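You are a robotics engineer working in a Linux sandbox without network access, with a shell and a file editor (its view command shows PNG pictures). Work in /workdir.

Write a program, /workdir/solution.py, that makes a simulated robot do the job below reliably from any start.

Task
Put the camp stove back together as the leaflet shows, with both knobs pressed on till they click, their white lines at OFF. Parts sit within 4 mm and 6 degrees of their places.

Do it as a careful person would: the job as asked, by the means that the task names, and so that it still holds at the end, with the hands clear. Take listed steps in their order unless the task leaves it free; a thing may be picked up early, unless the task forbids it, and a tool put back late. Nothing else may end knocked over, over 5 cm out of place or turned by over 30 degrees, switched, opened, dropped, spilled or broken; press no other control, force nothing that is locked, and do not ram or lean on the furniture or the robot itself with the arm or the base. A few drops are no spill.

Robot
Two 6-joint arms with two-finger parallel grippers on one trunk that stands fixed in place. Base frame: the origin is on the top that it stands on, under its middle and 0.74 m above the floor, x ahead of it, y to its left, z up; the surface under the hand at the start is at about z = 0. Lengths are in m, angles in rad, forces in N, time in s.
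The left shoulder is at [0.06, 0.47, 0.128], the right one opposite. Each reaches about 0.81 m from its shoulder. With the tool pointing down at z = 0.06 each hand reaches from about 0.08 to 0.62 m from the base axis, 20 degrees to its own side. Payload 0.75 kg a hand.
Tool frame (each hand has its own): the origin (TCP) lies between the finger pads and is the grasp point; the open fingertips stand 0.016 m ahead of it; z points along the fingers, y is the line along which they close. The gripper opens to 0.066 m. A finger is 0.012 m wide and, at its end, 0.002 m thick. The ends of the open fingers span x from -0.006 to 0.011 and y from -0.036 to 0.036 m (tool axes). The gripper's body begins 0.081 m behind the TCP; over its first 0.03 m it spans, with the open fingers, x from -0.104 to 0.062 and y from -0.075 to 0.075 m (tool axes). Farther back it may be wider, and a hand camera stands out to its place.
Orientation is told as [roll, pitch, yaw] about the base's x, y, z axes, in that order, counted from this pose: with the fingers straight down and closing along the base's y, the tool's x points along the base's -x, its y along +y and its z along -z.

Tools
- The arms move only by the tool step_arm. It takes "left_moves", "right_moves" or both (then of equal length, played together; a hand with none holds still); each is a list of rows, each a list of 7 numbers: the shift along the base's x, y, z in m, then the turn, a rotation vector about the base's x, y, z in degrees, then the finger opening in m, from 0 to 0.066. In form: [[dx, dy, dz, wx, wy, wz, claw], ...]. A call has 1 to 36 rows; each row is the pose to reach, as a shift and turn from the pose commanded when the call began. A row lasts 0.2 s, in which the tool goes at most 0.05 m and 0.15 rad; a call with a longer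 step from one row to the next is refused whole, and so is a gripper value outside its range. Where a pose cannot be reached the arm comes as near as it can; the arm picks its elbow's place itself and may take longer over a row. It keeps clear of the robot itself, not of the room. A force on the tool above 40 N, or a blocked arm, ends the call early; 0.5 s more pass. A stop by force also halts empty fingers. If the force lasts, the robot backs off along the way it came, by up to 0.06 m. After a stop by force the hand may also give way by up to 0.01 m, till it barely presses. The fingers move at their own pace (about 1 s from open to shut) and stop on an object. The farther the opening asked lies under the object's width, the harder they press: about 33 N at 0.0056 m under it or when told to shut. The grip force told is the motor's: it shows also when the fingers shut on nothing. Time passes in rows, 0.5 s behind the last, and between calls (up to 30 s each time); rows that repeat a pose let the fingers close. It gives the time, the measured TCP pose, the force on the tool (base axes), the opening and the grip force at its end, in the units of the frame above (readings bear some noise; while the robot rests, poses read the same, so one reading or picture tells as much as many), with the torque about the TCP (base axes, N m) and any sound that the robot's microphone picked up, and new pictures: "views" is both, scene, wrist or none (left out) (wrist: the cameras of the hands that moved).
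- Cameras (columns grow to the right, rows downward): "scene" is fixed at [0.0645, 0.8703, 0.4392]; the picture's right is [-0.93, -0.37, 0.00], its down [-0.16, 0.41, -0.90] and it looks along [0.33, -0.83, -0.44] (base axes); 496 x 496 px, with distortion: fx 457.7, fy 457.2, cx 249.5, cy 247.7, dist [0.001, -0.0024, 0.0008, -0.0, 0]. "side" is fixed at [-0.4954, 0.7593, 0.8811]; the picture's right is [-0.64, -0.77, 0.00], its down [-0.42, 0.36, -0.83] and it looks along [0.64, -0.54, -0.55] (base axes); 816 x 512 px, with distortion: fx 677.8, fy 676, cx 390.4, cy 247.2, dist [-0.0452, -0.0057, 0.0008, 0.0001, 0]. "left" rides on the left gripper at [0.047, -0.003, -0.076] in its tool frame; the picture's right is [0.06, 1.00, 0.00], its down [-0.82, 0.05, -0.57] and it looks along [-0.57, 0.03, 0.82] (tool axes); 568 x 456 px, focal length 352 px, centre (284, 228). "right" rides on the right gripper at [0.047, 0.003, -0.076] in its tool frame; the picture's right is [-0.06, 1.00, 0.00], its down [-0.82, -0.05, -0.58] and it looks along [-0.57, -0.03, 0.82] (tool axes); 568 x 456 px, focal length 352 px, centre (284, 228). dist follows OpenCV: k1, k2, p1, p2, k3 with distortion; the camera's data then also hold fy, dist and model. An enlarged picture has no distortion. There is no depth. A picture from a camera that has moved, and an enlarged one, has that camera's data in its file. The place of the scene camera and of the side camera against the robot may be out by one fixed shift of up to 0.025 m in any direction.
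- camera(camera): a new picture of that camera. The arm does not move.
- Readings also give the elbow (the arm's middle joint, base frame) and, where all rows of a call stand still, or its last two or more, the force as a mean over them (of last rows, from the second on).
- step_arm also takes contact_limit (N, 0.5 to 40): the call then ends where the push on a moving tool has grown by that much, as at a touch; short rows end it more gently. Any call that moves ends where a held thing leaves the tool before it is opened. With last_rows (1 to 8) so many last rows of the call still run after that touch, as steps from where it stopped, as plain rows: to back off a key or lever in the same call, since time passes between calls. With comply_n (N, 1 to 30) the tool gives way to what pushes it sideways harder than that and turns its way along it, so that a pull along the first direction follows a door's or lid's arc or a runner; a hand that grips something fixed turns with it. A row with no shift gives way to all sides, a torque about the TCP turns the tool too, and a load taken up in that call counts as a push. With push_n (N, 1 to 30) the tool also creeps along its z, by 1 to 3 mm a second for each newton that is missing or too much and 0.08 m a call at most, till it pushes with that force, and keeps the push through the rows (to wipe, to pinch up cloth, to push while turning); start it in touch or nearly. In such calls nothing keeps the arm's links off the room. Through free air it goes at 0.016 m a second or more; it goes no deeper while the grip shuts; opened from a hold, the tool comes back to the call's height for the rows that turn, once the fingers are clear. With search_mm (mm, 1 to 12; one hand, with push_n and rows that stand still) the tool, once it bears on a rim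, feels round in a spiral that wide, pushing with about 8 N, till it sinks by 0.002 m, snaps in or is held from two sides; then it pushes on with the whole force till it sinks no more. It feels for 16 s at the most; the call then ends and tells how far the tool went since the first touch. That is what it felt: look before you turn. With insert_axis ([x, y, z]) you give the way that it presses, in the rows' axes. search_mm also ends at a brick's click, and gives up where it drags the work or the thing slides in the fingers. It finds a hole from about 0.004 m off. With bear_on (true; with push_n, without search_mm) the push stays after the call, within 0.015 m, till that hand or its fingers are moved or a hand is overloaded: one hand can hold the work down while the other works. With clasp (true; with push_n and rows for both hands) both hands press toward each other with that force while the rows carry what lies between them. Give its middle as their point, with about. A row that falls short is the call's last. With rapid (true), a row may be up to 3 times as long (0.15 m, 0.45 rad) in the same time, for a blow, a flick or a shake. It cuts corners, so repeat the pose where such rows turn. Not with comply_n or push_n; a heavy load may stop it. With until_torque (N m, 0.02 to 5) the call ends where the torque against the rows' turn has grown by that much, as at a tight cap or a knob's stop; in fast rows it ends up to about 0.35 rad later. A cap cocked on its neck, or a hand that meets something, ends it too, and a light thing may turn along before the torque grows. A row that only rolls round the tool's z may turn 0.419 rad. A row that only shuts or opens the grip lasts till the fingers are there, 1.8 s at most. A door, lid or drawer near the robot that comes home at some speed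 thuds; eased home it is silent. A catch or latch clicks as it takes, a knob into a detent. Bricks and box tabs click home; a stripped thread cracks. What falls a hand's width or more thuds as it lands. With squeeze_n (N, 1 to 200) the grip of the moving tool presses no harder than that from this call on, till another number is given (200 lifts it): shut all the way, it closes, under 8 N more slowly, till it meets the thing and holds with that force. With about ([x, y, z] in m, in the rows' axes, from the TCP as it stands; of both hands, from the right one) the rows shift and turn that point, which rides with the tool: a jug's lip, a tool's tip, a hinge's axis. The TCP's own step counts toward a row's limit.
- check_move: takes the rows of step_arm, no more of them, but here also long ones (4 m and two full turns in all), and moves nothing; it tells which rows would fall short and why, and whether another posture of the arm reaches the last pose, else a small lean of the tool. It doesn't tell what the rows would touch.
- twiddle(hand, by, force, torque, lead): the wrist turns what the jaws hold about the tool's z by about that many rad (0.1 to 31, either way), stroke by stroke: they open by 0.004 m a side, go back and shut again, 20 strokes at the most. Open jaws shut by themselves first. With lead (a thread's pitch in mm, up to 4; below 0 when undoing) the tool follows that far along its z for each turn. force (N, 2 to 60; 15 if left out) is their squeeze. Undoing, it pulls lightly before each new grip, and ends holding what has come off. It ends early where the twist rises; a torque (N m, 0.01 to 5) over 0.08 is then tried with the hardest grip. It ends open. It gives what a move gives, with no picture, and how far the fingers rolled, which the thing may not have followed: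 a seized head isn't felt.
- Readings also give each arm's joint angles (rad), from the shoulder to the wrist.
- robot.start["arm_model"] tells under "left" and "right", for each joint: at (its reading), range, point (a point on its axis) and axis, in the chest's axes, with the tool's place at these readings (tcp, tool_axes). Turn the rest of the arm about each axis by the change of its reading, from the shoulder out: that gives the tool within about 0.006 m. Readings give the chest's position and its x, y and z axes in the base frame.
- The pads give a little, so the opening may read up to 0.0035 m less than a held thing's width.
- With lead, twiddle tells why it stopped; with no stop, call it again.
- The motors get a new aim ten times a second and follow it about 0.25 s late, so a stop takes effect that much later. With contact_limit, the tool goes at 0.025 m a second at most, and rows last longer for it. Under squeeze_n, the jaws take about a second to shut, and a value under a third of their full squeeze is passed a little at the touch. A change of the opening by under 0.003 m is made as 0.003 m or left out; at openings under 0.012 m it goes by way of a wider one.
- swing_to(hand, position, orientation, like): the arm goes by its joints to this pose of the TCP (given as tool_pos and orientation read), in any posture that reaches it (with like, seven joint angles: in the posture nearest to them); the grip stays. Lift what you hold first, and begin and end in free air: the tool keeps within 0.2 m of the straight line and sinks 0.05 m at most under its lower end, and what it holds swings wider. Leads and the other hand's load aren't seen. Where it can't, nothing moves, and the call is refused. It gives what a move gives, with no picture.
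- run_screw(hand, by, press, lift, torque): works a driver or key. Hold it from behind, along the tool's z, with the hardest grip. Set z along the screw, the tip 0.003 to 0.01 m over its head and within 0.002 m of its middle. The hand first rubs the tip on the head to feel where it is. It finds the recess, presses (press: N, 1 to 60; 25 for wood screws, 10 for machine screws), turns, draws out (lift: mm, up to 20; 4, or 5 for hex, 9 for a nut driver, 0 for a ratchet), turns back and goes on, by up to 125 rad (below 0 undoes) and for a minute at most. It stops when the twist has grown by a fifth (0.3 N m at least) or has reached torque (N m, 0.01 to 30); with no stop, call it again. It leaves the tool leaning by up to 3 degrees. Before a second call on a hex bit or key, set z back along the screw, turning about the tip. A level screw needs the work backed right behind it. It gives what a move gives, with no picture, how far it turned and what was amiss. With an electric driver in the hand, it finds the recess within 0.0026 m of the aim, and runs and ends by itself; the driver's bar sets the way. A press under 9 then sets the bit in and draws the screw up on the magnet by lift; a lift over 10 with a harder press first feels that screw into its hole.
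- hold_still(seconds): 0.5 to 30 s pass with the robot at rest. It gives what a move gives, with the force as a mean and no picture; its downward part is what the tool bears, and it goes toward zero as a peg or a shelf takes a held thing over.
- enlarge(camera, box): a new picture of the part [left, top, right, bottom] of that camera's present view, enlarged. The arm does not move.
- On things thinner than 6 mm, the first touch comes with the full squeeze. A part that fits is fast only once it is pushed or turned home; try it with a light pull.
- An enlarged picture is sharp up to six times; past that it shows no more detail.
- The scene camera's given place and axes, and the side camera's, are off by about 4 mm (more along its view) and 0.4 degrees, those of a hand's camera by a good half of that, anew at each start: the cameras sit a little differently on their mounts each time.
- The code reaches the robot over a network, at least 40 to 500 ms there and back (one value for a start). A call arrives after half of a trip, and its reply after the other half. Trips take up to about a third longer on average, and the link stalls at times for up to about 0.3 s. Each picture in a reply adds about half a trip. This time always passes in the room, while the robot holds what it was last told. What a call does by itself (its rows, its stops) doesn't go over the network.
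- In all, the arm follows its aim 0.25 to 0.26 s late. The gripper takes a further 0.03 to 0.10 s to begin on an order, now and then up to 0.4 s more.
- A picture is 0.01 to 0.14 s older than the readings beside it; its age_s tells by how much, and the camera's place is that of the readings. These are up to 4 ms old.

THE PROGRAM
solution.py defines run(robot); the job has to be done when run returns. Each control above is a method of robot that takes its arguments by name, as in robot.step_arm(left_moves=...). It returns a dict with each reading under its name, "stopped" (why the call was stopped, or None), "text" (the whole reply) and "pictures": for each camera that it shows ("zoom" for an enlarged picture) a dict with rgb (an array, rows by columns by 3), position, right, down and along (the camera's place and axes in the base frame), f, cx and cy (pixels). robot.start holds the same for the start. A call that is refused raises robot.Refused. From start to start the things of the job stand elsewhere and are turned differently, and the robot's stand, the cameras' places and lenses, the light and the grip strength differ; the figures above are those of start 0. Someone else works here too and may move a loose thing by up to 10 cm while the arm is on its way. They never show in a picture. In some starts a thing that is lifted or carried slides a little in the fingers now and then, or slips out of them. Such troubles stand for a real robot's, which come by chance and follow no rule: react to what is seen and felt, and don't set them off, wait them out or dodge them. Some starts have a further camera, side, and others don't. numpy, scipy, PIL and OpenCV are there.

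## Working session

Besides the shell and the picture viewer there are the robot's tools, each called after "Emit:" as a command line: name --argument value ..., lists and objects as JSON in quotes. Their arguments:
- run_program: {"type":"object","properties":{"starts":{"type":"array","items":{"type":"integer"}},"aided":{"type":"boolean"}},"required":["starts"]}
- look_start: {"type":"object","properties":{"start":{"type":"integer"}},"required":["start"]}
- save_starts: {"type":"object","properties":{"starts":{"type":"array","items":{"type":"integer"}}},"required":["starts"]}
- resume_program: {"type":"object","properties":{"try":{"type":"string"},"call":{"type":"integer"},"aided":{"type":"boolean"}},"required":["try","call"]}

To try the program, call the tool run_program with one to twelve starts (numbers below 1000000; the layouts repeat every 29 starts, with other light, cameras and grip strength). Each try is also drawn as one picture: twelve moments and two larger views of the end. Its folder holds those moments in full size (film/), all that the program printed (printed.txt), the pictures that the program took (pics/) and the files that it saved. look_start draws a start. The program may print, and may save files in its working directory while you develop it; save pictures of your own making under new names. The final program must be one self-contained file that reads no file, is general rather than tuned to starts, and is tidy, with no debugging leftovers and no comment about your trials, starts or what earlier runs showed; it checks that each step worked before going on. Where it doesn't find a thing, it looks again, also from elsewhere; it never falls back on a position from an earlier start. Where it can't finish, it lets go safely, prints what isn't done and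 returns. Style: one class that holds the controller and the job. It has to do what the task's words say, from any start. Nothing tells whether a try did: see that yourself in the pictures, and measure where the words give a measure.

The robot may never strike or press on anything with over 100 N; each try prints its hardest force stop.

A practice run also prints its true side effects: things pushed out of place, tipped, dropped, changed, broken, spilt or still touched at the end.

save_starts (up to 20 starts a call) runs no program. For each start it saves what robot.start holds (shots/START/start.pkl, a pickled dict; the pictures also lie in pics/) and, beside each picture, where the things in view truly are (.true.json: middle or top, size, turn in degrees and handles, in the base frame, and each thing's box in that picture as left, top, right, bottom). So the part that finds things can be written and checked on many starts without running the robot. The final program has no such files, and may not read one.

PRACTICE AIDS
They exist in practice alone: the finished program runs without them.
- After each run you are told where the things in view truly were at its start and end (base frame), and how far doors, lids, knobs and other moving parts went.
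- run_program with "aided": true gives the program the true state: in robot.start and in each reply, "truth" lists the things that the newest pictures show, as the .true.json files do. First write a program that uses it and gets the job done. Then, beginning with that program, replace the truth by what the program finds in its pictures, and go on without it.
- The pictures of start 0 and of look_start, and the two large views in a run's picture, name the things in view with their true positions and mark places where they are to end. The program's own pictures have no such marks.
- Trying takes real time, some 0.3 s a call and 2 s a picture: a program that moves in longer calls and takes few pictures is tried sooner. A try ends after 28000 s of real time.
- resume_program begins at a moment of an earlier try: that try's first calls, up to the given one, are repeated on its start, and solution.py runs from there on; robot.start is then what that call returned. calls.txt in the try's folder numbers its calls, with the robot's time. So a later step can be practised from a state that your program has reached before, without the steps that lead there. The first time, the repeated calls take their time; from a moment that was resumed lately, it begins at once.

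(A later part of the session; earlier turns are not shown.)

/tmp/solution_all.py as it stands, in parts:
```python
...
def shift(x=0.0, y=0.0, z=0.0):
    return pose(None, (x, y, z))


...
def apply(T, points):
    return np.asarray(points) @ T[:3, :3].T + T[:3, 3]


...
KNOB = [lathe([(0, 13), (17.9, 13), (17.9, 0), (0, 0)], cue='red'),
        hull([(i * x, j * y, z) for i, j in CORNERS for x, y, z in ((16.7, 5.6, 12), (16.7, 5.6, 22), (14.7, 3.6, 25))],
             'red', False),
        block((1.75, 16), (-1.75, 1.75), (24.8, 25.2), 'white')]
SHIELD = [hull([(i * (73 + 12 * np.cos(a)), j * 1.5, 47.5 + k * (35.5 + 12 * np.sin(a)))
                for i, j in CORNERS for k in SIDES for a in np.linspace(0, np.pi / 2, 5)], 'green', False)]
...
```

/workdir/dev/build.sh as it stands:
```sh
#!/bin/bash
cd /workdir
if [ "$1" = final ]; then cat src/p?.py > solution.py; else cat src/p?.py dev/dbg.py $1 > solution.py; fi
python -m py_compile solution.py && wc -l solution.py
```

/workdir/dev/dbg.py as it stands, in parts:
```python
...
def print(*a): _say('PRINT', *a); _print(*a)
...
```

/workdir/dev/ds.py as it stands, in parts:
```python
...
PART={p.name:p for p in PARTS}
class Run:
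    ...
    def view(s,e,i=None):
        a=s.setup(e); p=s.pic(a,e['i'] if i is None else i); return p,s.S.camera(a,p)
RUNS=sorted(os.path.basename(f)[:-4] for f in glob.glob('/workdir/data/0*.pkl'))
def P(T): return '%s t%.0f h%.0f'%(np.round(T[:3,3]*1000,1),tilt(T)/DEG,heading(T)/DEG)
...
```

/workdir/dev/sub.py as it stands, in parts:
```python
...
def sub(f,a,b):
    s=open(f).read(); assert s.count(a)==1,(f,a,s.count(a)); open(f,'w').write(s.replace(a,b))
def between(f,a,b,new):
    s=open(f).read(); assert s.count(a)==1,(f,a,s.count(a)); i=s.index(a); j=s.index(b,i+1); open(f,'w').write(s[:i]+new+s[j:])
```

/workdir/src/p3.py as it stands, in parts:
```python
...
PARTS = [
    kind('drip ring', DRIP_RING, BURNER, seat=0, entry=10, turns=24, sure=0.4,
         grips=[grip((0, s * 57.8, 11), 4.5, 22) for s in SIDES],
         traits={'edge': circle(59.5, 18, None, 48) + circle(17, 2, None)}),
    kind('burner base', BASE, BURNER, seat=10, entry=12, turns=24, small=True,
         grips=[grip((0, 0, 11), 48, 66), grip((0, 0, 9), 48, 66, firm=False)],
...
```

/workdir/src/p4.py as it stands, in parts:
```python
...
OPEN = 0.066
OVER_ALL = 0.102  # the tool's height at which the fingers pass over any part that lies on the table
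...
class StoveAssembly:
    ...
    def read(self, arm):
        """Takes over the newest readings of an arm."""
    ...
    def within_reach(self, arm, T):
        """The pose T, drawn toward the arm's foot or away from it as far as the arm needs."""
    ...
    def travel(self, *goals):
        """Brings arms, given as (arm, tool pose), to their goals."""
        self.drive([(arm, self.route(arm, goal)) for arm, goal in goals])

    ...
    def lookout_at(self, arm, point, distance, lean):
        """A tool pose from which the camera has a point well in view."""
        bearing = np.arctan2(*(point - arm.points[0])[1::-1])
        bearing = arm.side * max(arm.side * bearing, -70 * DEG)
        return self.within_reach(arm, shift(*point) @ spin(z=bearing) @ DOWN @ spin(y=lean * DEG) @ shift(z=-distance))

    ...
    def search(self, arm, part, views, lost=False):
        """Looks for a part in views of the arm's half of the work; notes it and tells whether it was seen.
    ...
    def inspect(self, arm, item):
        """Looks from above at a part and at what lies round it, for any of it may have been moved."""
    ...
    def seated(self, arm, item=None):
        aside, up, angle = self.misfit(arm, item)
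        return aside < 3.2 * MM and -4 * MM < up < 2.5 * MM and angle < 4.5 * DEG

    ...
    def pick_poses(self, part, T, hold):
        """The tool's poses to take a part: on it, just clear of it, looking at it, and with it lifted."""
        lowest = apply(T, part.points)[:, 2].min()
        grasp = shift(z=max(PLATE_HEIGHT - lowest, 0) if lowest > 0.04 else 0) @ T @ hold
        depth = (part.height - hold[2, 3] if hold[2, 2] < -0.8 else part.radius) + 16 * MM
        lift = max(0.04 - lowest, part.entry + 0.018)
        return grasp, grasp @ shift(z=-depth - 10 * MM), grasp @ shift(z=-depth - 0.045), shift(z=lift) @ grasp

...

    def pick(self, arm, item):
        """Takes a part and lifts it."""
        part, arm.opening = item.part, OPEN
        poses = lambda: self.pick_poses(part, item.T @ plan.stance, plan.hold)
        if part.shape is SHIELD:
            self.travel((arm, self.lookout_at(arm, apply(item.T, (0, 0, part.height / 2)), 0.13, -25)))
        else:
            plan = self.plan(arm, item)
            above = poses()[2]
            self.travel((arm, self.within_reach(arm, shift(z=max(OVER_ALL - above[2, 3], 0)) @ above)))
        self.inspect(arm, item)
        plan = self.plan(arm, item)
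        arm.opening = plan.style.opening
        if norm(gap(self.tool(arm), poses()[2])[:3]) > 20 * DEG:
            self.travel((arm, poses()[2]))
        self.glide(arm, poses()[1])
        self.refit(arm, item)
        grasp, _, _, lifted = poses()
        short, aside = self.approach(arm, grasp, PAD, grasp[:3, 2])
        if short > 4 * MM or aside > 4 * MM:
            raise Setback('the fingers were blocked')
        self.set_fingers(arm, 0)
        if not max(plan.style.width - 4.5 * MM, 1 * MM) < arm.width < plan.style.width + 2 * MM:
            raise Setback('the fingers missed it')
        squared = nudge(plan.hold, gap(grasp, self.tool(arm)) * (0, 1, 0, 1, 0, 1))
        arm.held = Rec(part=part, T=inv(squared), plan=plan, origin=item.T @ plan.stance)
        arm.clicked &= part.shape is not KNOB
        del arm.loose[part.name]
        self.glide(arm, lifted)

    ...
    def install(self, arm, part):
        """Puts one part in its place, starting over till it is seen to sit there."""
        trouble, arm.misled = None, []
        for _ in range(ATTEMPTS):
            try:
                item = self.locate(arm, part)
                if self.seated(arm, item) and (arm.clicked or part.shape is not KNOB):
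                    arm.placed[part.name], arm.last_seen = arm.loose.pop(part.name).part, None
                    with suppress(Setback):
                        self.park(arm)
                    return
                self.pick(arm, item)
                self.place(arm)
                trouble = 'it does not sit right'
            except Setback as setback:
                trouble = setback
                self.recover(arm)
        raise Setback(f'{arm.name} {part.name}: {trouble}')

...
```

```bash
cd /workdir && python - <<'E'
exec(open('/workdir/dev/sub.py').read())
between(p4,"    def pick(self, arm, item):","        plan = self.plan(arm, item)\n        arm.opening = plan.style.opening",'''    def visit(self, arm, item):
        """Brings the open hand over a part and inspects it."""
        part, arm.opening = item.part, OPEN
        if part.shape is SHIELD:
            self.travel((arm, self.lookout_at(arm, apply(item.T, (0, 0, part.height / 2)), 0.13, -25)))
        else:
            plan = self.plan(arm, item)
            above = self.pick_poses(part, item.T @ plan.stance, plan.hold)[2]
            self.travel((arm, self.within_reach(arm, shift(z=max(OVER_ALL - above[2, 3], 0)) @ above)))
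        self.inspect(arm, item)

    def pick(self, arm, item):
        """Takes a part that has just been visited, and lifts it."""
''')
sub(p4,"        plan = self.plan(arm, item)\n        arm.opening = plan.style.opening\n",
"        part, plan = item.part, self.plan(arm, item)\n        poses = lambda: self.pick_poses(part, item.T @ plan.stance, plan.hold)\n        arm.opening = plan.style.opening\n")
sub(p4,'''        trouble, arm.misled = None, []
''','''        trouble, arm.misled = None, []
        done = lambda item: self.seated(arm, item) and (arm.clicked or part.shape is not KNOB)
''')
sub(p4,'''                if self.seated(arm, item) and (arm.clicked or part.shape is not KNOB):
''','''                if not done(item):
                    self.visit(arm, item)
                if done(item):
''')
E
grep -n "def visit" -A42 src/p4.py | tail -32; awk 'length>120{print FILENAME":"FNR": "$0}' src/p?.py; dev/build.sh
cat > dev/t/s74.py <<'E'
exec(open('/workdir/dev/ds.py').read())
R=Run('025_start74'); part=PART['burner base']
for i in (84,90,101,103,105,107,127):
    e=R.looks[i,'left']; v=R.view(e); a=R.arms['left']; a.loose.pop('burner base',None); a.last_seen=shift(.254,.432,.007)
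    t=time.time(); r=R.S.search(a,part,[v],lost=True); print(i,r and P(a.loose['burner base'].T),round(time.time()-t,1))
E
python dev/t/s74.py
```

```text
650-    def pick(self, arm, item):
651-        """Takes a part that has just been visited, and lifts it."""
652-        part, plan = item.part, self.plan(arm, item)
653-        poses = lambda: self.pick_poses(part, item.T @ plan.stance, plan.hold)
654-        arm.opening = plan.style.opening
655-        if norm(gap(self.tool(arm), poses()[2])[:3]) > 20 * DEG:
656-            self.travel((arm, poses()[2]))
657-        self.glide(arm, poses()[1])
658-        self.refit(arm, item)
659-        grasp, _, _, lifted = poses()
660-        short, aside = self.approach(arm, grasp, PAD, grasp[:3, 2])
661-        if short > 4 * MM or aside > 4 * MM:
662-            raise Setback('the fingers were blocked')
663-        self.set_fingers(arm, 0)
664-        if not max(plan.style.width - 4.5 * MM, 1 * MM) < arm.width < plan.style.width + 2 * MM:
665-            raise Setback('the fingers missed it')
666-        squared = nudge(plan.hold, gap(grasp, self.tool(arm)) * (0, 1, 0, 1, 0, 1))
667-        arm.held = Rec(part=part, T=inv(squared), plan=plan, origin=item.T @ plan.stance)
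668-        arm.clicked &= part.shape is not KNOB
669-        del arm.loose[part.name]
670-        self.glide(arm, lifted)
671-
672-    def sink(self, arm, goal):
673-        """Lowers the held part straight down to the height that it has with the tool at goal, letting it be guided."""
674-        depth = (self.tool(arm) - goal)[2, 3]
675-        count = int(np.ceil(depth / (7 * MM)))
676-        for _ in range(count):
677-            self.step(arm, arm.held.T[:3, 3], depth / count * DOWNWARD, self.tool(arm)[:3, :3])
678-
679-    def press_on(self, arm):
680-        """Lets the held knob feel for its spindle, and presses it down till it clicks."""
681-        for force in (20, 30):
1585 solution.py
84 False 2.3
90 [255.3 433.3   5.8] t1 h2 1.6
101 False 1.5
103 False 2.0
105 [253.5 433.4   7.2] t1 h-1 0.6
107 False 2.0
127 [249.7 422.8   6.9] t1 h2 1.9
```

```bash
cd /workdir && cat > dev/t/surv.py <<'E'
exec(open('/workdir/dev/ds.py').read())
n=0
for run in RUNS[int(sys.argv[1])::2]:
    if run[:3] not in ('021','024','025'): continue
    R=Run(run)
    for name,a in R.arms.items():
        first=[e for e in R.E if e['what'] in('inspect','refit')][0]
        ref=[e for e in R.E if e['what'] in('inspect','refit') and e['arm']==name][0]
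        looks=sorted({e['i'] for e in R.E if e['what']=='look' and e['arm']==name and e['i']<first['i']})
        # survey looks are the last five single looks before the first pick
        tr=open(f'/workdir/runs/{run}/trace.txt').read().split('\n'); end=int([l for l in tr if ' search ' in l][0].split()[0][1:])
        idx=[i for i in range(end-8,end+1,2)]
        e=[e for e in R.E if e['what']=='look' and e['arm']==name and e['i']==end][-1]
        views=[R.view(e,i) for i in idx]; a.loose={}
        for part in PARTS:
            r=R.S.search(a,part,views); n+=1
            old=[l for l in tr if f' search {name} {part.name} ' in l][0]
            oldp=None if 'False' in old else np.array(old.split('[')[1].split(']')[0].split(),float)
            if not r or oldp is None or norm(a.loose[part.name].T[:3,3]*1000-oldp)>8: print(run,name,part.name,r and P(a.loose[part.name].T),'| old',oldp)
print(n)
E
(timeout 570 python dev/t/surv.py 0 > /tmp/c0.txt 2>&1 &  timeout 570 python dev/t/surv.py 1 > /tmp/c1.txt 2>&1; wait); cat /tmp/c0.txt /tmp/c1.txt | sed 's/  */ /g' | tail -40
```

```text
021_start44 left pan support [479.5 253.4 8. ] t1 h1 | old [477.6 244.4 6.3]
021_start44 left knob [551.5 386.5 6.5] t2 h107 | old [551.5 378. 6.9]
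021_start44 left wind shield [594.2 282.6 -1.1] t0 h91 | old [575.6 280. 36.5]
021_start44 right burner disc [ 434. -584.8 2.8] t16 h3 | old [ 358.8 -540.1 10.7]
021_start44 right knob [ 554.9 -583.8 7.9] t28 h-74 | old [ 561.7 -591.1 -2.1]
238
021_start37 right burner disc [ 429.3 -458.2 8.7] t5 h-5 | old [ 427.4 -450.4 7.7]
021_start37 right pan support [ 487.5 -327.4 4.3] t1 h-1 | old [ 482.8 -320.1 5.3]
021_start37 right knob [ 548.6 -483.4 8.1] t4 h48 | old [ 547.4 -473.9 6.6]
021_start37 right wind shield [ 596.1 -372.2 10.4] t2 h88 | old [ 593.6 -362. 8.4]
238
```

```bash
cd /workdir && dev/build.sh && rm -rf src_v026 && cp -r src src_v026
```

```text
1585 solution.py
```

Emit:
run_program --starts '[76,77,78,79,81,82,86,59,63,66,67,73]'

```text
start 76: the program ran to its end; ended at 721 s after 503 calls; force stops 0; side effects: none; picture: runs/026_start76/film.png
truly, at the start (base frame, m): steel drip ring middle [0.314, 0.271, 0.017], turned -87.0 degrees; grey burner base middle [0.155, 0.33, 0.01], turned -144.0 degrees; brass flame ring middle [0.302, 0.392, 0.017], turned -57.0 degrees; black burner disc middle [0.421, 0.412, 0.018], turned -87.0 degrees; black pan support middle [0.483, 0.286, 0.042], turned -87.0 degrees; green wind shield middle [0.593, 0.332, 0.056], turned 3.0 degrees; steel drip ring middle [0.341, -0.368, 0.017], turned -95.0 degrees; grey burner base middle [0.14, -0.311, 0.01], turned -71.0 degrees; brass flame ring middle [0.294, -0.541, 0.015], turned -22.0 degrees; black burner disc middle [0.445, -0.511, 0.018], turned -95.0 degrees; black pan support middle [0.51, -0.386, 0.042], turned -95.0 degrees; green wind shield middle [0.619, -0.435, 0.056], turned -5.0 degrees; red gas knob middle [0.5,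 0.417, 0.021], turned -87.0 degrees; red gas knob middle [0.552, -0.531, 0.021], turned 105.0 degrees; green camp stove middle [0.374, -0.039, 0.048], turned -90.0 degrees; left stove parts board middle [0.421, 0.322, 0.017], turned -87.0 degrees
truly, at the end (base frame, m): steel drip ring middle [0.402, 0.06, 0.069], turned -101.0 degrees; grey burner base middle [0.402, 0.059, 0.08], turned -129.0 degrees; brass flame ring middle [0.402, 0.06, 0.092], turned -91.0 degrees; black burner disc middle [0.403, 0.06, 0.102], turned -88.0 degrees; black pan support middle [0.401, 0.06, 0.094], turned 180.0 degrees; green wind shield middle [0.393, 0.155, 0.108], turned 90.0 degrees; steel drip ring middle [0.401, -0.136, 0.069], turned -77.0 degrees; grey burner base middle [0.401, -0.137, 0.08], turned -84.0 degrees; brass flame ring middle [0.402, -0.137, 0.092], turned -57.0 degrees; black burner disc middle [0.402, -0.138, 0.102], turned -56.0 degrees; black pan support middle [0.401, -0.136, 0.094], turned -90.0 degrees; green wind shield middle [0.393, -0.234, 0.108], turned -90.0 degrees; red gas knob middle [0.279, 0.059, 0.073], turned -90.0 degrees; red gas knob middle [0.279, -0.137, 0.073], turned -90.0 degrees; left stove parts board middle [0.421, 0.322, 0.017], turned -87.0 degrees; right stove parts board middle [0.449, -0.421, 0.017], turned -95.0 degrees
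The stove is assembled.

start 77: the program ran to its end; ended at 684 s after 481 calls; force stops 0; side effects: none; picture: runs/026_start77/film.png
truly, at the start (base frame, m): steel drip ring middle [0.239, 0.266, 0.017], turned -98.0 degrees; grey burner base middle [0.266, 0.382, 0.018], turned -122.0 degrees; brass flame ring middle [0.349, 0.416, 0.019], turned -90.0 degrees; black burner disc middle [0.429, 0.416, 0.018], turned -90.0 degrees; black pan support middle [0.445, 0.267, 0.042], turned 9.0 degrees; green wind shield middle [0.596, 0.326, 0.056], turned 0.0 degrees; steel drip ring middle [0.316, -0.355, 0.017], turned -90.0 degrees; grey burner base middle [0.271, -0.49, 0.018], turned -90.0 degrees; brass flame ring middle [0.351, -0.49, 0.019], turned -90.0 degrees; black burner disc middle [0.431, -0.49, 0.018], turned -90.0 degrees; black pan support middle [0.486, -0.36, 0.042], turned -90.0 degrees; green wind shield middle [0.598, -0.4, 0.056], turned 0.0 degrees; red gas knob middle [0.527, 0.431, 0.021], turned -12.0 degrees; red gas knob middle [0.533, -0.515, 0.021], turned -52.0 degrees; green camp stove middle [0.374, -0.039, 0.048], turned -90.0 degrees; left stove parts board middle [0.424, 0.326, 0.017], turned -90.0 degrees
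truly, at the end (base frame, m): steel drip ring middle [0.402, 0.059, 0.069], turned -105.0 degrees; grey burner base middle [0.402, 0.06, 0.08], turned -151.0 degrees; brass flame ring middle [0.402, 0.06, 0.092], turned -125.0 degrees; black burner disc middle [0.401, 0.059, 0.102], turned -101.0 degrees; black pan support middle [0.403, 0.059, 0.094], turned -90.0 degrees; green wind shield middle [0.395, 0.155, 0.108], turned 90.0 degrees; steel drip ring middle [0.402, -0.137, 0.069], turned -61.0 degrees; grey burner base middle [0.401, -0.137, 0.08], turned -44.0 degrees; brass flame ring middle [0.401, -0.138, 0.092], turned -39.0 degrees; black burner disc middle [0.401, -0.139, 0.102], turned -34.0 degrees; black pan support middle [0.402, -0.137, 0.094], turned -90.0 degrees; green wind shield middle [0.395, -0.233, 0.108], turned -90.0 degrees; red gas knob middle [0.279, 0.059, 0.073], turned -91.0 degrees; red gas knob middle [0.279, -0.137, 0.073], turned -90.0 degrees; left stove parts board middle [0.42, 0.326, 0.017], turned -90.0 degrees; right stove parts board middle [0.426, -0.4, 0.017], turned -90.0 degrees
The stove is assembled.

start 78: the program ran to its end; ended at 711 s after 449 calls; force stops 0; side effects: none; picture: runs/026_start78/film.png
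truly, at the start (base frame, m): steel drip ring middle [0.202, 0.315, 0.017], turned 106.0 degrees; grey burner base middle [0.215, 0.491, 0.018], turned 13.0 degrees; brass flame ring middle [0.299, 0.466, 0.019], turned -90.0 degrees; black burner disc middle [0.379, 0.466, 0.018], turned -90.0 degrees; black pan support middle [0.434, 0.336, 0.042], turned -90.0 degrees; green wind shield middle [0.546, 0.376, 0.056], turned 0.0 degrees; steel drip ring middle [0.282, -0.299, 0.017], turned -94.0 degrees; grey burner base middle [0.091, -0.196, 0.01], turned 179.0 degrees; brass flame ring middle [0.253, -0.445, 0.017], turned 55.0 degrees; black burner disc middle [0.388, -0.442, 0.018], turned -94.0 degrees; black pan support middle [0.451, -0.316, 0.042], turned -94.0 degrees; green wind shield middle [0.56, -0.363, 0.056], turned -4.0 degrees; red gas knob middle [0.459, 0.466, 0.021], turned -90.0 degrees; red gas knob middle [0.46, -0.476, 0.021], turned 16.0 degrees; green camp stove middle [0.324, 0.011, 0.048], turned -90.0 degrees; left stove parts board middle [0.374, 0.376, 0.017], turned -90.0 degrees
truly, at the end (base frame, m): steel drip ring middle [0.352, 0.11, 0.069], turned 92.0 degrees; grey burner base middle [0.352, 0.109, 0.08], turned -49.0 degrees; brass flame ring middle [0.353, 0.11, 0.092], turned -133.0 degrees; black burner disc middle [0.352, 0.11, 0.102], turned -67.0 degrees; black pan support middle [0.352, 0.108, 0.094], turned 180.0 degrees; green wind shield middle [0.344, 0.206, 0.108], turned 90.0 degrees; steel drip ring middle [0.352, -0.088, 0.069], turned -83.0 degrees; grey burner base middle [0.352, -0.087, 0.08], turned -145.0 degrees; brass flame ring middle [0.351, -0.087, 0.092], turned 96.0 degrees; black burner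 disc middle [0.351, -0.087, 0.102], turned -103.0 degrees; black pan support middle [0.353, -0.086, 0.094], turned 0.0 degrees; green wind shield middle [0.345, -0.183, 0.108], turned -90.0 degrees; red gas knob middle [0.229, 0.109, 0.073], turned -91.0 degrees; red gas knob middle [0.229, -0.087, 0.073], turned -90.0 degrees; right stove parts board middle [0.394, -0.352, 0.017], turned -94.0 degrees; left stove parts board middle [0.372, 0.376, 0.017], turned -90.0 degrees
The stove is assembled.

start 79: the program ran to its end; ended at 707 s after 505 calls; force stops 0; side effects: none; picture: runs/026_start79/film.png
truly, at the start (base frame, m): steel drip ring middle [0.294, 0.306, 0.017], turned 142.0 degrees; grey burner base middle [0.163, 0.362, 0.01], turned 64.0 degrees; brass flame ring middle [0.361, 0.427, 0.019], turned -92.0 degrees; black burner disc middle [0.441, 0.424, 0.018], turned -92.0 degrees; black pan support middle [0.491, 0.292, 0.042], turned -92.0 degrees; green wind shield middle [0.604, 0.327, 0.056], turned -2.0 degrees; steel drip ring middle [0.33, -0.358, 0.017], turned -96.0 degrees; grey burner base middle [0.115, -0.298, 0.01], turned -44.0 degrees; brass flame ring middle [0.35, -0.496, 0.019], turned -96.0 degrees; black burner disc middle [0.429, -0.505, 0.018], turned -96.0 degrees; black pan support middle [0.498, -0.382, 0.042], turned -96.0 degrees; green wind shield middle [0.605, -0.435, 0.056], turned -6.0 degrees; red gas knob middle [0.542, 0.401, 0.021], turned 47.0 degrees; red gas knob middle [0.501, -0.487, 0.021], turned 157.0 degrees; green camp stove middle [0.374, -0.039, 0.048], turned -90.0 degrees; left stove parts board middle [0.433, 0.334, 0.017], turned -92.0 degrees
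truly, at the end (base frame, m): steel drip ring middle [0.401, 0.059, 0.069], turned 131.0 degrees; grey burner base middle [0.402, 0.059, 0.08], turned 135.0 degrees; brass flame ring middle [0.401, 0.06, 0.092], turned -130.0 degrees; black burner disc middle [0.401, 0.059, 0.102], turned -65.0 degrees; black pan support middle [0.401, 0.059, 0.094], turned -180.0 degrees; green wind shield middle [0.395, 0.155, 0.108], turned 90.0 degrees; steel drip ring middle [0.402, -0.137, 0.069], turned -70.0 degrees; grey burner base middle [0.402, -0.137, 0.08], turned -71.0 degrees; brass flame ring middle [0.401, -0.138, 0.092], turned -41.0 degrees; black burner disc middle [0.402, -0.137, 0.102], turned -43.0 degrees; black pan support middle [0.401, -0.137, 0.094], turned -90.0 degrees; green wind shield middle [0.394, -0.233, 0.108], turned -90.0 degrees; red gas knob middle [0.279, 0.059, 0.073], turned -90.0 degrees; red gas knob middle [0.279, -0.137, 0.073], turned -90.0 degrees; left stove parts board middle [0.436, 0.334, 0.017], turned -92.0 degrees; right stove parts board middle [0.436, -0.416, 0.017], turned -96.0 degrees
The stove is assembled.

start 81: the program ran to its end; ended at 549 s after 433 calls; force stops 0; side effects: none; picture: runs/026_start81/film.png
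truly, at the start (base frame, m): steel drip ring middle [0.251, 0.288, 0.017], turned -159.0 degrees; grey burner base middle [0.205, 0.429, 0.01], turned 172.0 degrees; brass flame ring middle [0.365, 0.433, 0.019], turned -91.0 degrees; black burner disc middle [0.445, 0.432, 0.018], turned -91.0 degrees; black pan support middle [0.482, 0.28, 0.042], turned -92.0 degrees; green wind shield middle [0.611, 0.339, 0.056], turned -1.0 degrees; steel drip ring middle [0.327, -0.359, 0.017], turned -92.0 degrees; grey burner base middle [0.131, -0.291, 0.01], turned -50.0 degrees; brass flame ring middle [0.357, -0.495, 0.019], turned -92.0 degrees; black burner disc middle [0.437, -0.498, 0.018], turned -92.0 degrees; black pan support middle [0.497, -0.37, 0.042], turned -92.0 degrees; green wind shield middle [0.607, -0.415, 0.056], turned -2.0 degrees; red gas knob middle [0.525, 0.43, 0.021], turned -91.0 degrees; red gas knob middle [0.512, -0.487, 0.021], turned -169.0 degrees; green camp stove middle [0.374, -0.039, 0.048], turned -90.0 degrees; left stove parts board middle [0.439, 0.342, 0.017], turned -91.0 degrees
truly, at the end (base frame, m): steel drip ring middle [0.402, 0.06, 0.069], turned -171.0 degrees; grey burner base middle [0.401, 0.06, 0.08], turned -142.0 degrees; brass flame ring middle [0.401, 0.059, 0.092], turned -126.0 degrees; black burner disc middle [0.401, 0.059, 0.102], turned -79.0 degrees; black pan support middle [0.403, 0.059, 0.094], turned -180.0 degrees; green wind shield middle [0.393, 0.155, 0.108], turned 90.0 degrees; steel drip ring middle [0.401, -0.136, 0.069], turned -72.0 degrees; grey burner base middle [0.402, -0.137, 0.08], turned -73.0 degrees; brass flame ring middle [0.401, -0.137, 0.092], turned -49.0 degrees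; black burner disc middle [0.401, -0.138, 0.102], turned -93.0 degrees; black pan support middle [0.402, -0.138, 0.094], turned -90.0 degrees; green wind shield middle [0.393, -0.233, 0.108], turned -90.0 degrees; red gas knob middle [0.279, 0.059, 0.073], turned -90.0 degrees; red gas knob middle [0.279, -0.137, 0.073], turned -89.0 degrees; left stove parts board middle [0.44, 0.342, 0.017], turned -91.0 degrees; right stove parts board middle [0.439, -0.408, 0.017], turned -92.0 degrees
The stove is assembled.

start 82: the program ran to its end; ended at 553 s after 481 calls; force stops 0; side effects: none; picture: runs/026_start82/film.png
truly, at the start (base frame, m): steel drip ring middle [0.34, 0.291, 0.017], turned -85.0 degrees; grey burner base middle [0.171, 0.321, 0.01], turned -136.0 degrees; brass flame ring middle [0.364, 0.428, 0.019], turned -85.0 degrees; black burner disc middle [0.444, 0.434, 0.018], turned -85.0 degrees; black pan support middle [0.509, 0.309, 0.042], turned -85.0 degrees; green wind shield middle [0.618, 0.358, 0.056], turned 5.0 degrees; steel drip ring middle [0.348, -0.368, 0.017], turned -99.0 degrees; grey burner base middle [0.284, -0.495, 0.018], turned -99.0 degrees; brass flame ring middle [0.363, -0.507, 0.019], turned -99.0 degrees; black burner disc middle [0.442, -0.519, 0.018], turned -99.0 degrees; black pan support middle [0.515, -0.398, 0.042], turned -99.0 degrees; green wind shield middle [0.62, -0.454, 0.056], turned -9.0 degrees; red gas knob middle [0.52, 0.43, 0.021], turned 165.0 degrees; red gas knob middle [0.514, -0.509, 0.021], turned -88.0 degrees; green camp stove middle [0.374, -0.039, 0.048], turned -90.0 degrees; left stove parts board middle [0.446, 0.344, 0.017], turned -85.0 degrees
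truly, at the end (base frame, m): steel drip ring middle [0.402, 0.06, 0.069], turned -96.0 degrees; grey burner base middle [0.402, 0.06, 0.08], turned -120.0 degrees; brass flame ring middle [0.402, 0.06, 0.092], turned -119.0 degrees; black burner disc middle [0.402, 0.059, 0.102], turned -78.0 degrees; black pan support middle [0.402, 0.06, 0.094], turned -180.0 degrees; green wind shield middle [0.393, 0.155, 0.108], turned 90.0 degrees; steel drip ring middle [0.402, -0.136, 0.069], turned -83.0 degrees; grey burner base middle [0.402, -0.137, 0.08], turned -52.0 degrees; brass flame ring middle [0.403, -0.137, 0.092], turned -53.0 degrees; black burner disc middle [0.403, -0.138, 0.102], turned -99.0 degrees; black pan support middle [0.401, -0.138, 0.094], turned -90.0 degrees; green wind shield middle [0.395, -0.232, 0.108], turned -90.0 degrees; red gas knob middle [0.279, 0.059, 0.073], turned -90.0 degrees; red gas knob middle [0.279, -0.137, 0.073], turned -90.0 degrees; left stove parts board middle [0.449, 0.344, 0.017], turned -85.0 degrees; right stove parts board middle [0.449, -0.429, 0.017], turned -99.0 degrees
The stove is assembled.

start 86: the program ran to its end; ended at 740 s after 542 calls; force stops 0; side effects: none; picture: runs/026_start86/film.png
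truly, at the start (base frame, m): steel drip ring middle [0.235, 0.35, 0.017], turned -49.0 degrees; grey burner base middle [0.215, 0.484, 0.018], turned -167.0 degrees; brass flame ring middle [0.325, 0.481, 0.019], turned -95.0 degrees; black burner disc middle [0.404, 0.474, 0.018], turned -95.0 degrees; black pan support middle [0.448, 0.34, 0.042], turned -95.0 degrees; green wind shield middle [0.563, 0.37, 0.056], turned -5.0 degrees; steel drip ring middle [0.264, -0.309, 0.017], turned -90.0 degrees; grey burner base middle [0.219, -0.444, 0.018], turned -90.0 degrees; brass flame ring middle [0.299, -0.444, 0.019], turned -90.0 degrees; black burner disc middle [0.533, -0.492, 0.008], turned -80.0 degrees; black pan support middle [0.434, -0.314, 0.042], turned -90.0 degrees; green wind shield middle [0.546, -0.354, 0.056], turned 0.0 degrees; red gas knob middle [0.515, 0.446, 0.021], turned 116.0 degrees; red gas knob middle [0.468, -0.49, 0.018], turned 96.0 degrees; green camp stove middle [0.324, 0.011, 0.048], turned -90.0 degrees; left stove parts board middle [0.392, 0.385, 0.017], turned -95.0 degrees
truly, at the end (base frame, m): steel drip ring middle [0.351, 0.109, 0.069], turned -54.0 degrees; grey burner base middle [0.351, 0.109, 0.08], turned 139.0 degrees; brass flame ring middle [0.351, 0.11, 0.092], turned -138.0 degrees; black burner disc middle [0.351, 0.11, 0.102], turned -80.0 degrees; black pan support middle [0.353, 0.11, 0.094], turned -180.0 degrees; green wind shield middle [0.343, 0.205, 0.108], turned 90.0 degrees; steel drip ring middle [0.352, -0.088, 0.069], turned -77.0 degrees; grey burner base middle [0.352, -0.086, 0.08], turned -40.0 degrees; brass flame ring middle [0.352, -0.086, 0.092], turned -30.0 degrees; black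 burner disc middle [0.351, -0.087, 0.102], turned -84.0 degrees; black pan support middle [0.351, -0.088, 0.094], turned 0.0 degrees; green wind shield middle [0.343, -0.184, 0.108], turned -90.0 degrees; red gas knob middle [0.229, 0.109, 0.073], turned -90.0 degrees; red gas knob middle [0.229, -0.087, 0.073], turned -89.0 degrees; right stove parts board middle [0.374, -0.354, 0.017], turned -90.0 degrees; left stove parts board middle [0.395, 0.384, 0.017], turned -95.0 degrees
The stove is assembled.

start 59: the program ran to its end; ended at 614 s after 515 calls; force stops 0; side effects: none; picture: runs/026_start59/film.png
truly, at the start (base frame, m): steel drip ring middle [0.314, 0.29, 0.017], turned -89.0 degrees; grey burner base middle [0.158, 0.328, 0.01], turned -146.0 degrees; brass flame ring middle [0.346, 0.426, 0.019], turned -89.0 degrees; black burner disc middle [0.426, 0.428, 0.018], turned -89.0 degrees; black pan support middle [0.484, 0.299, 0.042], turned -89.0 degrees; green wind shield middle [0.595, 0.341, 0.056], turned 1.0 degrees; steel drip ring middle [0.33, -0.353, 0.017], turned -91.0 degrees; grey burner base middle [0.225, -0.467, 0.014], turned 125.0 degrees; brass flame ring middle [0.363, -0.489, 0.019], turned -91.0 degrees; black burner disc middle [0.443, -0.489, 0.018], turned -91.0 degrees; black pan support middle [0.5, -0.36, 0.042], turned -91.0 degrees; green wind shield middle [0.611, -0.401, 0.056], turned -1.0 degrees; red gas knob middle [0.523, 0.415, 0.021], turned 66.0 degrees; red gas knob middle [0.523, -0.49, 0.021], turned -91.0 degrees; green camp stove middle [0.374, -0.039, 0.048], turned -90.0 degrees; left stove parts board middle [0.423, 0.338, 0.017], turned -89.0 degrees
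truly, at the end (base frame, m): steel drip ring middle [0.402, 0.058, 0.069], turned -93.0 degrees; grey burner base middle [0.402, 0.059, 0.08], turned -122.0 degrees; brass flame ring middle [0.401, 0.059, 0.092], turned -130.0 degrees; black burner disc middle [0.4, 0.059, 0.102], turned -76.0 degrees; black pan support middle [0.403, 0.058, 0.094], turned -180.0 degrees; green wind shield middle [0.393, 0.157, 0.108], turned 90.0 degrees; steel drip ring middle [0.402, -0.138, 0.069], turned -72.0 degrees; grey burner base middle [0.403, -0.136, 0.08], turned 171.0 degrees; brass flame ring middle [0.402, -0.137, 0.092], turned -49.0 degrees; black burner disc middle [0.402, -0.137, 0.102], turned -45.0 degrees; black pan support middle [0.401, -0.138, 0.094], turned -90.0 degrees; green wind shield middle [0.393, -0.233, 0.108], turned -90.0 degrees; red gas knob middle [0.279, 0.059, 0.073], turned -89.0 degrees; red gas knob middle [0.279, -0.137, 0.073], turned -90.0 degrees; left stove parts board middle [0.424, 0.337, 0.017], turned -89.0 degrees; right stove parts board middle [0.438, -0.4, 0.017], turned -91.0 degrees
The stove is assembled.

start 63: the program ran to its end; ended at 719 s after 514 calls; force stops 0; side effects: none; picture: runs/026_start63/film.png
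truly, at the start (base frame, m): steel drip ring middle [0.339, 0.263, 0.017], turned 14.0 degrees; grey burner base middle [0.257, 0.397, 0.018], turned -143.0 degrees; brass flame ring middle [0.367, 0.413, 0.019], turned -89.0 degrees; black burner disc middle [0.447, 0.415, 0.018], turned -89.0 degrees; black pan support middle [0.505, 0.286, 0.042], turned -89.0 degrees; green wind shield middle [0.616, 0.329, 0.056], turned 1.0 degrees; steel drip ring middle [0.329, -0.359, 0.017], turned -89.0 degrees; grey burner base middle [0.242, -0.477, 0.015], turned -60.0 degrees; brass flame ring middle [0.366, -0.493, 0.019], turned -89.0 degrees; black burner disc middle [0.446, -0.492, 0.018], turned -89.0 degrees; black pan support middle [0.499, -0.361, 0.042], turned -89.0 degrees; green wind shield middle [0.612, -0.399, 0.056], turned 1.0 degrees; red gas knob middle [0.554, 0.437, 0.021], turned -130.0 degrees; red gas knob middle [0.518, -0.537, 0.018], turned 86.0 degrees; green camp stove middle [0.374, -0.039, 0.048], turned -90.0 degrees; left stove parts board middle [0.444, 0.324, 0.017], turned -89.0 degrees
truly, at the end (base frame, m): steel drip ring middle [0.402, 0.06, 0.069], turned -13.0 degrees; grey burner base middle [0.402, 0.06, 0.08], turned -170.0 degrees; brass flame ring middle [0.402, 0.059, 0.092], turned -126.0 degrees; black burner disc middle [0.401, 0.059, 0.102], turned -79.0 degrees; black pan support middle [0.401, 0.059, 0.094], turned -180.0 degrees; green wind shield middle [0.393, 0.155, 0.108], turned 90.0 degrees; steel drip ring middle [0.402, -0.136, 0.069], turned -70.0 degrees; grey burner base middle [0.402, -0.137, 0.08], turned -11.0 degrees; brass flame ring middle [0.403, -0.137, 0.092], turned -44.0 degrees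; black burner disc middle [0.403, -0.136, 0.102], turned -86.0 degrees; black pan support middle [0.401, -0.138, 0.094], turned -90.0 degrees; green wind shield middle [0.395, -0.233, 0.108], turned -90.0 degrees; red gas knob middle [0.279, 0.059, 0.073], turned -90.0 degrees; red gas knob middle [0.279, -0.137, 0.073], turned -90.0 degrees; right stove parts board middle [0.44, -0.402, 0.017], turned -89.0 degrees; left stove parts board middle [0.444, 0.325, 0.017], turned -89.0 degrees
The stove is assembled.

start 66: the program ran to its end; ended at 622 s after 487 calls; force stops 0; side effects: none; picture: runs/026_start66/film.png
truly, at the start (base frame, m): steel drip ring middle [0.287, 0.349, 0.017], turned -113.0 degrees; grey burner base middle [0.226, 0.492, 0.018], turned -54.0 degrees; brass flame ring middle [0.337, 0.474, 0.019], turned -86.0 degrees; black burner disc middle [0.417, 0.48, 0.018], turned -86.0 degrees; black pan support middle [0.482, 0.354, 0.042], turned -86.0 degrees; green wind shield middle [0.59, 0.403, 0.056], turned 4.0 degrees; steel drip ring middle [0.314, -0.309, 0.017], turned -90.0 degrees; grey burner base middle [0.171, -0.262, 0.01], turned 61.0 degrees; brass flame ring middle [0.239, -0.483, 0.014], turned 165.0 degrees; black burner disc middle [0.429, -0.444, 0.018], turned -90.0 degrees; black pan support middle [0.484, -0.314, 0.042], turned -90.0 degrees; green wind shield middle [0.596, -0.354, 0.056], turned 0.0 degrees; red gas knob middle [0.497, 0.486, 0.021], turned -86.0 degrees; red gas knob middle [0.549, -0.467, 0.021], turned -40.0 degrees; green camp stove middle [0.374, 0.011, 0.048], turned -90.0 degrees; left stove parts board middle [0.419, 0.39, 0.017], turned -86.0 degrees
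truly, at the end (base frame, m): steel drip ring middle [0.401, 0.109, 0.069], turned -146.0 degrees; grey burner base middle [0.402, 0.109, 0.08], turned -103.0 degrees; brass flame ring middle [0.402, 0.109, 0.092], turned -133.0 degrees; black burner disc middle [0.401, 0.109, 0.102], turned -73.0 degrees; black pan support middle [0.401, 0.109, 0.094], turned -180.0 degrees; green wind shield middle [0.393, 0.206, 0.108], turned 90.0 degrees; steel drip ring middle [0.401, -0.087, 0.069], turned -57.0 degrees; grey burner base middle [0.401, -0.087, 0.08], turned -5.0 degrees; brass flame ring middle [0.401, -0.087, 0.092], turned -111.0 degrees; black burner disc middle [0.4, -0.087, 0.102], turned -47.0 degrees; black pan support middle [0.402, -0.087, 0.094], turned 0.0 degrees; green wind shield middle [0.395, -0.183, 0.108], turned -90.0 degrees; red gas knob middle [0.279, -0.087, 0.073], turned -90.0 degrees; right stove parts board middle [0.424, -0.354, 0.017], turned -90.0 degrees; left stove parts board middle [0.419, 0.39, 0.017], turned -86.0 degrees; green camp stove middle [0.374, 0.011, 0.048], turned -90.0 degrees
The stove is assembled.

start 67: the program ran to its end; ended at 743 s after 474 calls; force stops 0; side effects: none; picture: runs/026_start67/film.png
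truly, at the start (base frame, m): steel drip ring middle [0.29, 0.282, 0.017], turned 168.0 degrees; grey burner base middle [0.208, 0.437, 0.015], turned -13.0 degrees; brass flame ring middle [0.336, 0.412, 0.019], turned -89.0 degrees; black burner disc middle [0.416, 0.413, 0.018], turned -89.0 degrees; black pan support middle [0.473, 0.284, 0.042], turned -89.0 degrees; green wind shield middle [0.584, 0.326, 0.056], turned 1.0 degrees; steel drip ring middle [0.327, -0.376, 0.017], turned -87.0 degrees; grey burner base middle [0.222, -0.381, 0.01], turned 83.0 degrees; brass flame ring middle [0.369, -0.509, 0.019], turned -87.0 degrees; black burner disc middle [0.449, -0.505, 0.018], turned -87.0 degrees; black pan support middle [0.497, -0.373, 0.042], turned -87.0 degrees; green wind shield middle [0.611, -0.407, 0.056], turned 3.0 degrees; red gas knob middle [0.518, 0.398, 0.021], turned 38.0 degrees; red gas knob middle [0.567, -0.542, 0.018], turned 53.0 degrees; green camp stove middle [0.374, -0.039, 0.048], turned -90.0 degrees; left stove parts board middle [0.412, 0.323, 0.017], turned -89.0 degrees
truly, at the end (base frame, m): steel drip ring middle [0.401, 0.059, 0.069], turned 156.0 degrees; grey burner base middle [0.402, 0.058, 0.08], turned 41.0 degrees; brass flame ring middle [0.402, 0.058, 0.092], turned -120.0 degrees; black burner disc middle [0.401, 0.057, 0.102], turned -86.0 degrees; black pan support middle [0.401, 0.06, 0.094], turned 180.0 degrees; green wind shield middle [0.395, 0.155, 0.108], turned 90.0 degrees; steel drip ring middle [0.403, -0.137, 0.069], turned -78.0 degrees; grey burner base middle [0.402, -0.137, 0.08], turned 104.0 degrees; brass flame ring middle [0.402, -0.136, 0.092], turned -31.0 degrees; black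 burner disc middle [0.402, -0.136, 0.102], turned -103.0 degrees; black pan support middle [0.402, -0.138, 0.094], turned -90.0 degrees; green wind shield middle [0.393, -0.233, 0.108], turned -90.0 degrees; red gas knob middle [0.279, 0.059, 0.073], turned -90.0 degrees; red gas knob middle [0.279, -0.137, 0.073], turned -90.0 degrees; left stove parts board middle [0.412, 0.323, 0.017], turned -89.0 degrees; right stove parts board middle [0.439, -0.416, 0.017], turned -87.0 degrees
The stove is assembled.

start 73: the program ran to its end; ended at 815 s after 543 calls; force stops 0; side effects: none; picture: runs/026_start73/film.png
truly, at the start (base frame, m): steel drip ring middle [0.261, 0.244, 0.017], turned -16.0 degrees; grey burner base middle [0.213, 0.367, 0.014], turned -164.0 degrees; brass flame ring middle [0.345, 0.366, 0.019], turned -91.0 degrees; black burner disc middle [0.425, 0.364, 0.018], turned -91.0 degrees; black pan support middle [0.478, 0.233, 0.042], turned -91.0 degrees; green wind shield middle [0.59, 0.271, 0.056], turned -1.0 degrees; steel drip ring middle [0.335, -0.405, 0.017], turned -93.0 degrees; grey burner base middle [0.255, -0.517, 0.018], turned 127.0 degrees; brass flame ring middle [0.363, -0.542, 0.019], turned -93.0 degrees; black burner disc middle [0.437, -0.592, 0.012], turned 19.0 degrees; black pan support middle [0.504, -0.419, 0.042], turned -93.0 degrees; green wind shield middle [0.614, -0.465, 0.056], turned -3.0 degrees; red gas knob middle [0.554, 0.366, 0.021], turned 17.0 degrees; red gas knob middle [0.558, -0.594, 0.019], turned -167.0 degrees; green camp stove middle [0.374, -0.089, 0.048], turned -90.0 degrees; left stove parts board middle [0.418, 0.274, 0.017], turned -91.0 degrees
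truly, at the end (base frame, m): steel drip ring middle [0.403, 0.009, 0.069], turned -27.0 degrees; grey burner base middle [0.403, 0.009, 0.08], turned 22.0 degrees; brass flame ring middle [0.402, 0.009, 0.092], turned -135.0 degrees; black burner disc middle [0.402, 0.009, 0.102], turned -93.0 degrees; black pan support middle [0.402, 0.009, 0.094], turned -180.0 degrees; green wind shield middle [0.394, 0.107, 0.108], turned 90.0 degrees; steel drip ring middle [0.402, -0.187, 0.069], turned -59.0 degrees; grey burner base middle [0.401, -0.187, 0.08], turned -177.0 degrees; brass flame ring middle [0.401, -0.187, 0.092], turned -38.0 degrees; black burner disc middle [0.401, -0.188, 0.102], turned -24.0 degrees; black pan support middle [0.402, -0.186, 0.094], turned -90.0 degrees; green wind shield middle [0.395, -0.283, 0.108], turned -90.0 degrees; red gas knob middle [0.279, 0.009, 0.073], turned -90.0 degrees; red gas knob middle [0.279, -0.187, 0.073], turned -91.0 degrees; left stove parts board middle [0.422, 0.274, 0.017], turned -91.0 degrees; right stove parts board middle [0.447, -0.456, 0.017], turned -93.0 degrees
The stove is assembled.
```

```bash
cd /workdir; for r in runs/026_*; do echo "== $r $(grep -c 'insert FAILED' $r/trace.txt) insert retries, clicks $(grep -c -E 'snap|click' $r/trace.txt)"; awk '/ plan /{p=$4" "$5" "$6} /(pick|place|locate|inspect|park|let_go) SETBACK|REFUSED|thud|search.*False/{print "  ["p"]", substr($0,1,120)}' $r/trace.txt; done; grep -n -E "knob|snap|click" runs/026_start66/trace.txt | cut -c1-200 | tail -12
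```

```text
== runs/026_start59 0 insert retries, clicks 2
  [left burner base] #75 pick SETBACK it is not where it was
  [right flame ring] #184 pick SETBACK it slipped out of the fingers
  [left pan support] #278 place SETBACK it slipped out of the fingers
  [left pan support] #294 pick SETBACK it slipped out of the fingers
== runs/026_start63 1 insert retries, clicks 2
  [right burner disc] #232 place SETBACK it slipped out of the fingers
  [right pan support] #308 place SETBACK it slipped out of the fingers
  [right knob w36] #376 pick SETBACK it is not where it was
== runs/026_start66 2 insert retries, clicks 2
  [right drip ring] #54 pick SETBACK it slipped out of the fingers
== runs/026_start67 0 insert retries, clicks 2
== runs/026_start73 0 insert retries, clicks 2
  [right drip ring] #83 place SETBACK it slipped out of the fingers
  [right burner base] #157 pick SETBACK it slipped out of the fingers
  [left wind shield] #448 pick SETBACK it slipped out of the fingers
== runs/026_start76 1 insert retries, clicks 2
  [right flame ring] #174 pick SETBACK it slipped out of the fingers
  [right burner disc] #248 pick SETBACK it slipped out of the fingers
== runs/026_start77 1 insert retries, clicks 2
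  [right drip ring] #46 pick SETBACK it is not where it was
== runs/026_start78 0 insert retries, clicks 2
== runs/026_start79 2 insert retries, clicks 2
  [left burner base] #84 pick SETBACK the fingers were blocked
== runs/026_start81 0 insert retries, clicks 2
== runs/026_start82 2 insert retries, clicks 2
== runs/026_start86 3 insert retries, clicks 2
  [right knob w36] #385 pick SETBACK it is not where it was
7:#16 t26 search left knob [500.7 484.7   8. ] tilt 3 head 4
15:#16 t26 search right knob [ 548.2 -478.8    5. ] tilt 5 head 48
156:#340 t437 plan left knob w11 lean -0 pick 4 place 0
158:#342 t440 plan left knob w11 lean -0 pick 4 place 0
165:   #363 step_arm stopped in row 8 (left hand): it sank and bears again, or is held from two sides; the commanded pose is now the measured one {'the left tool went since the first touch': [0.0, 0.0
167:#368 t474 install DONE left knob
168:#368 t474 plan right knob w11 lean -0 pick 48 place 0
170:#370 t477 plan right knob w11 lean -0 pick 48 place 0
177:   #396 step_arm stopped in row 8 (right hand): it sank and bears again, or is held from two sides; the commanded pose is now the measured one {'the right tool went since the first touch': [0.0001
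179:#401 t517 install DONE right knob
```

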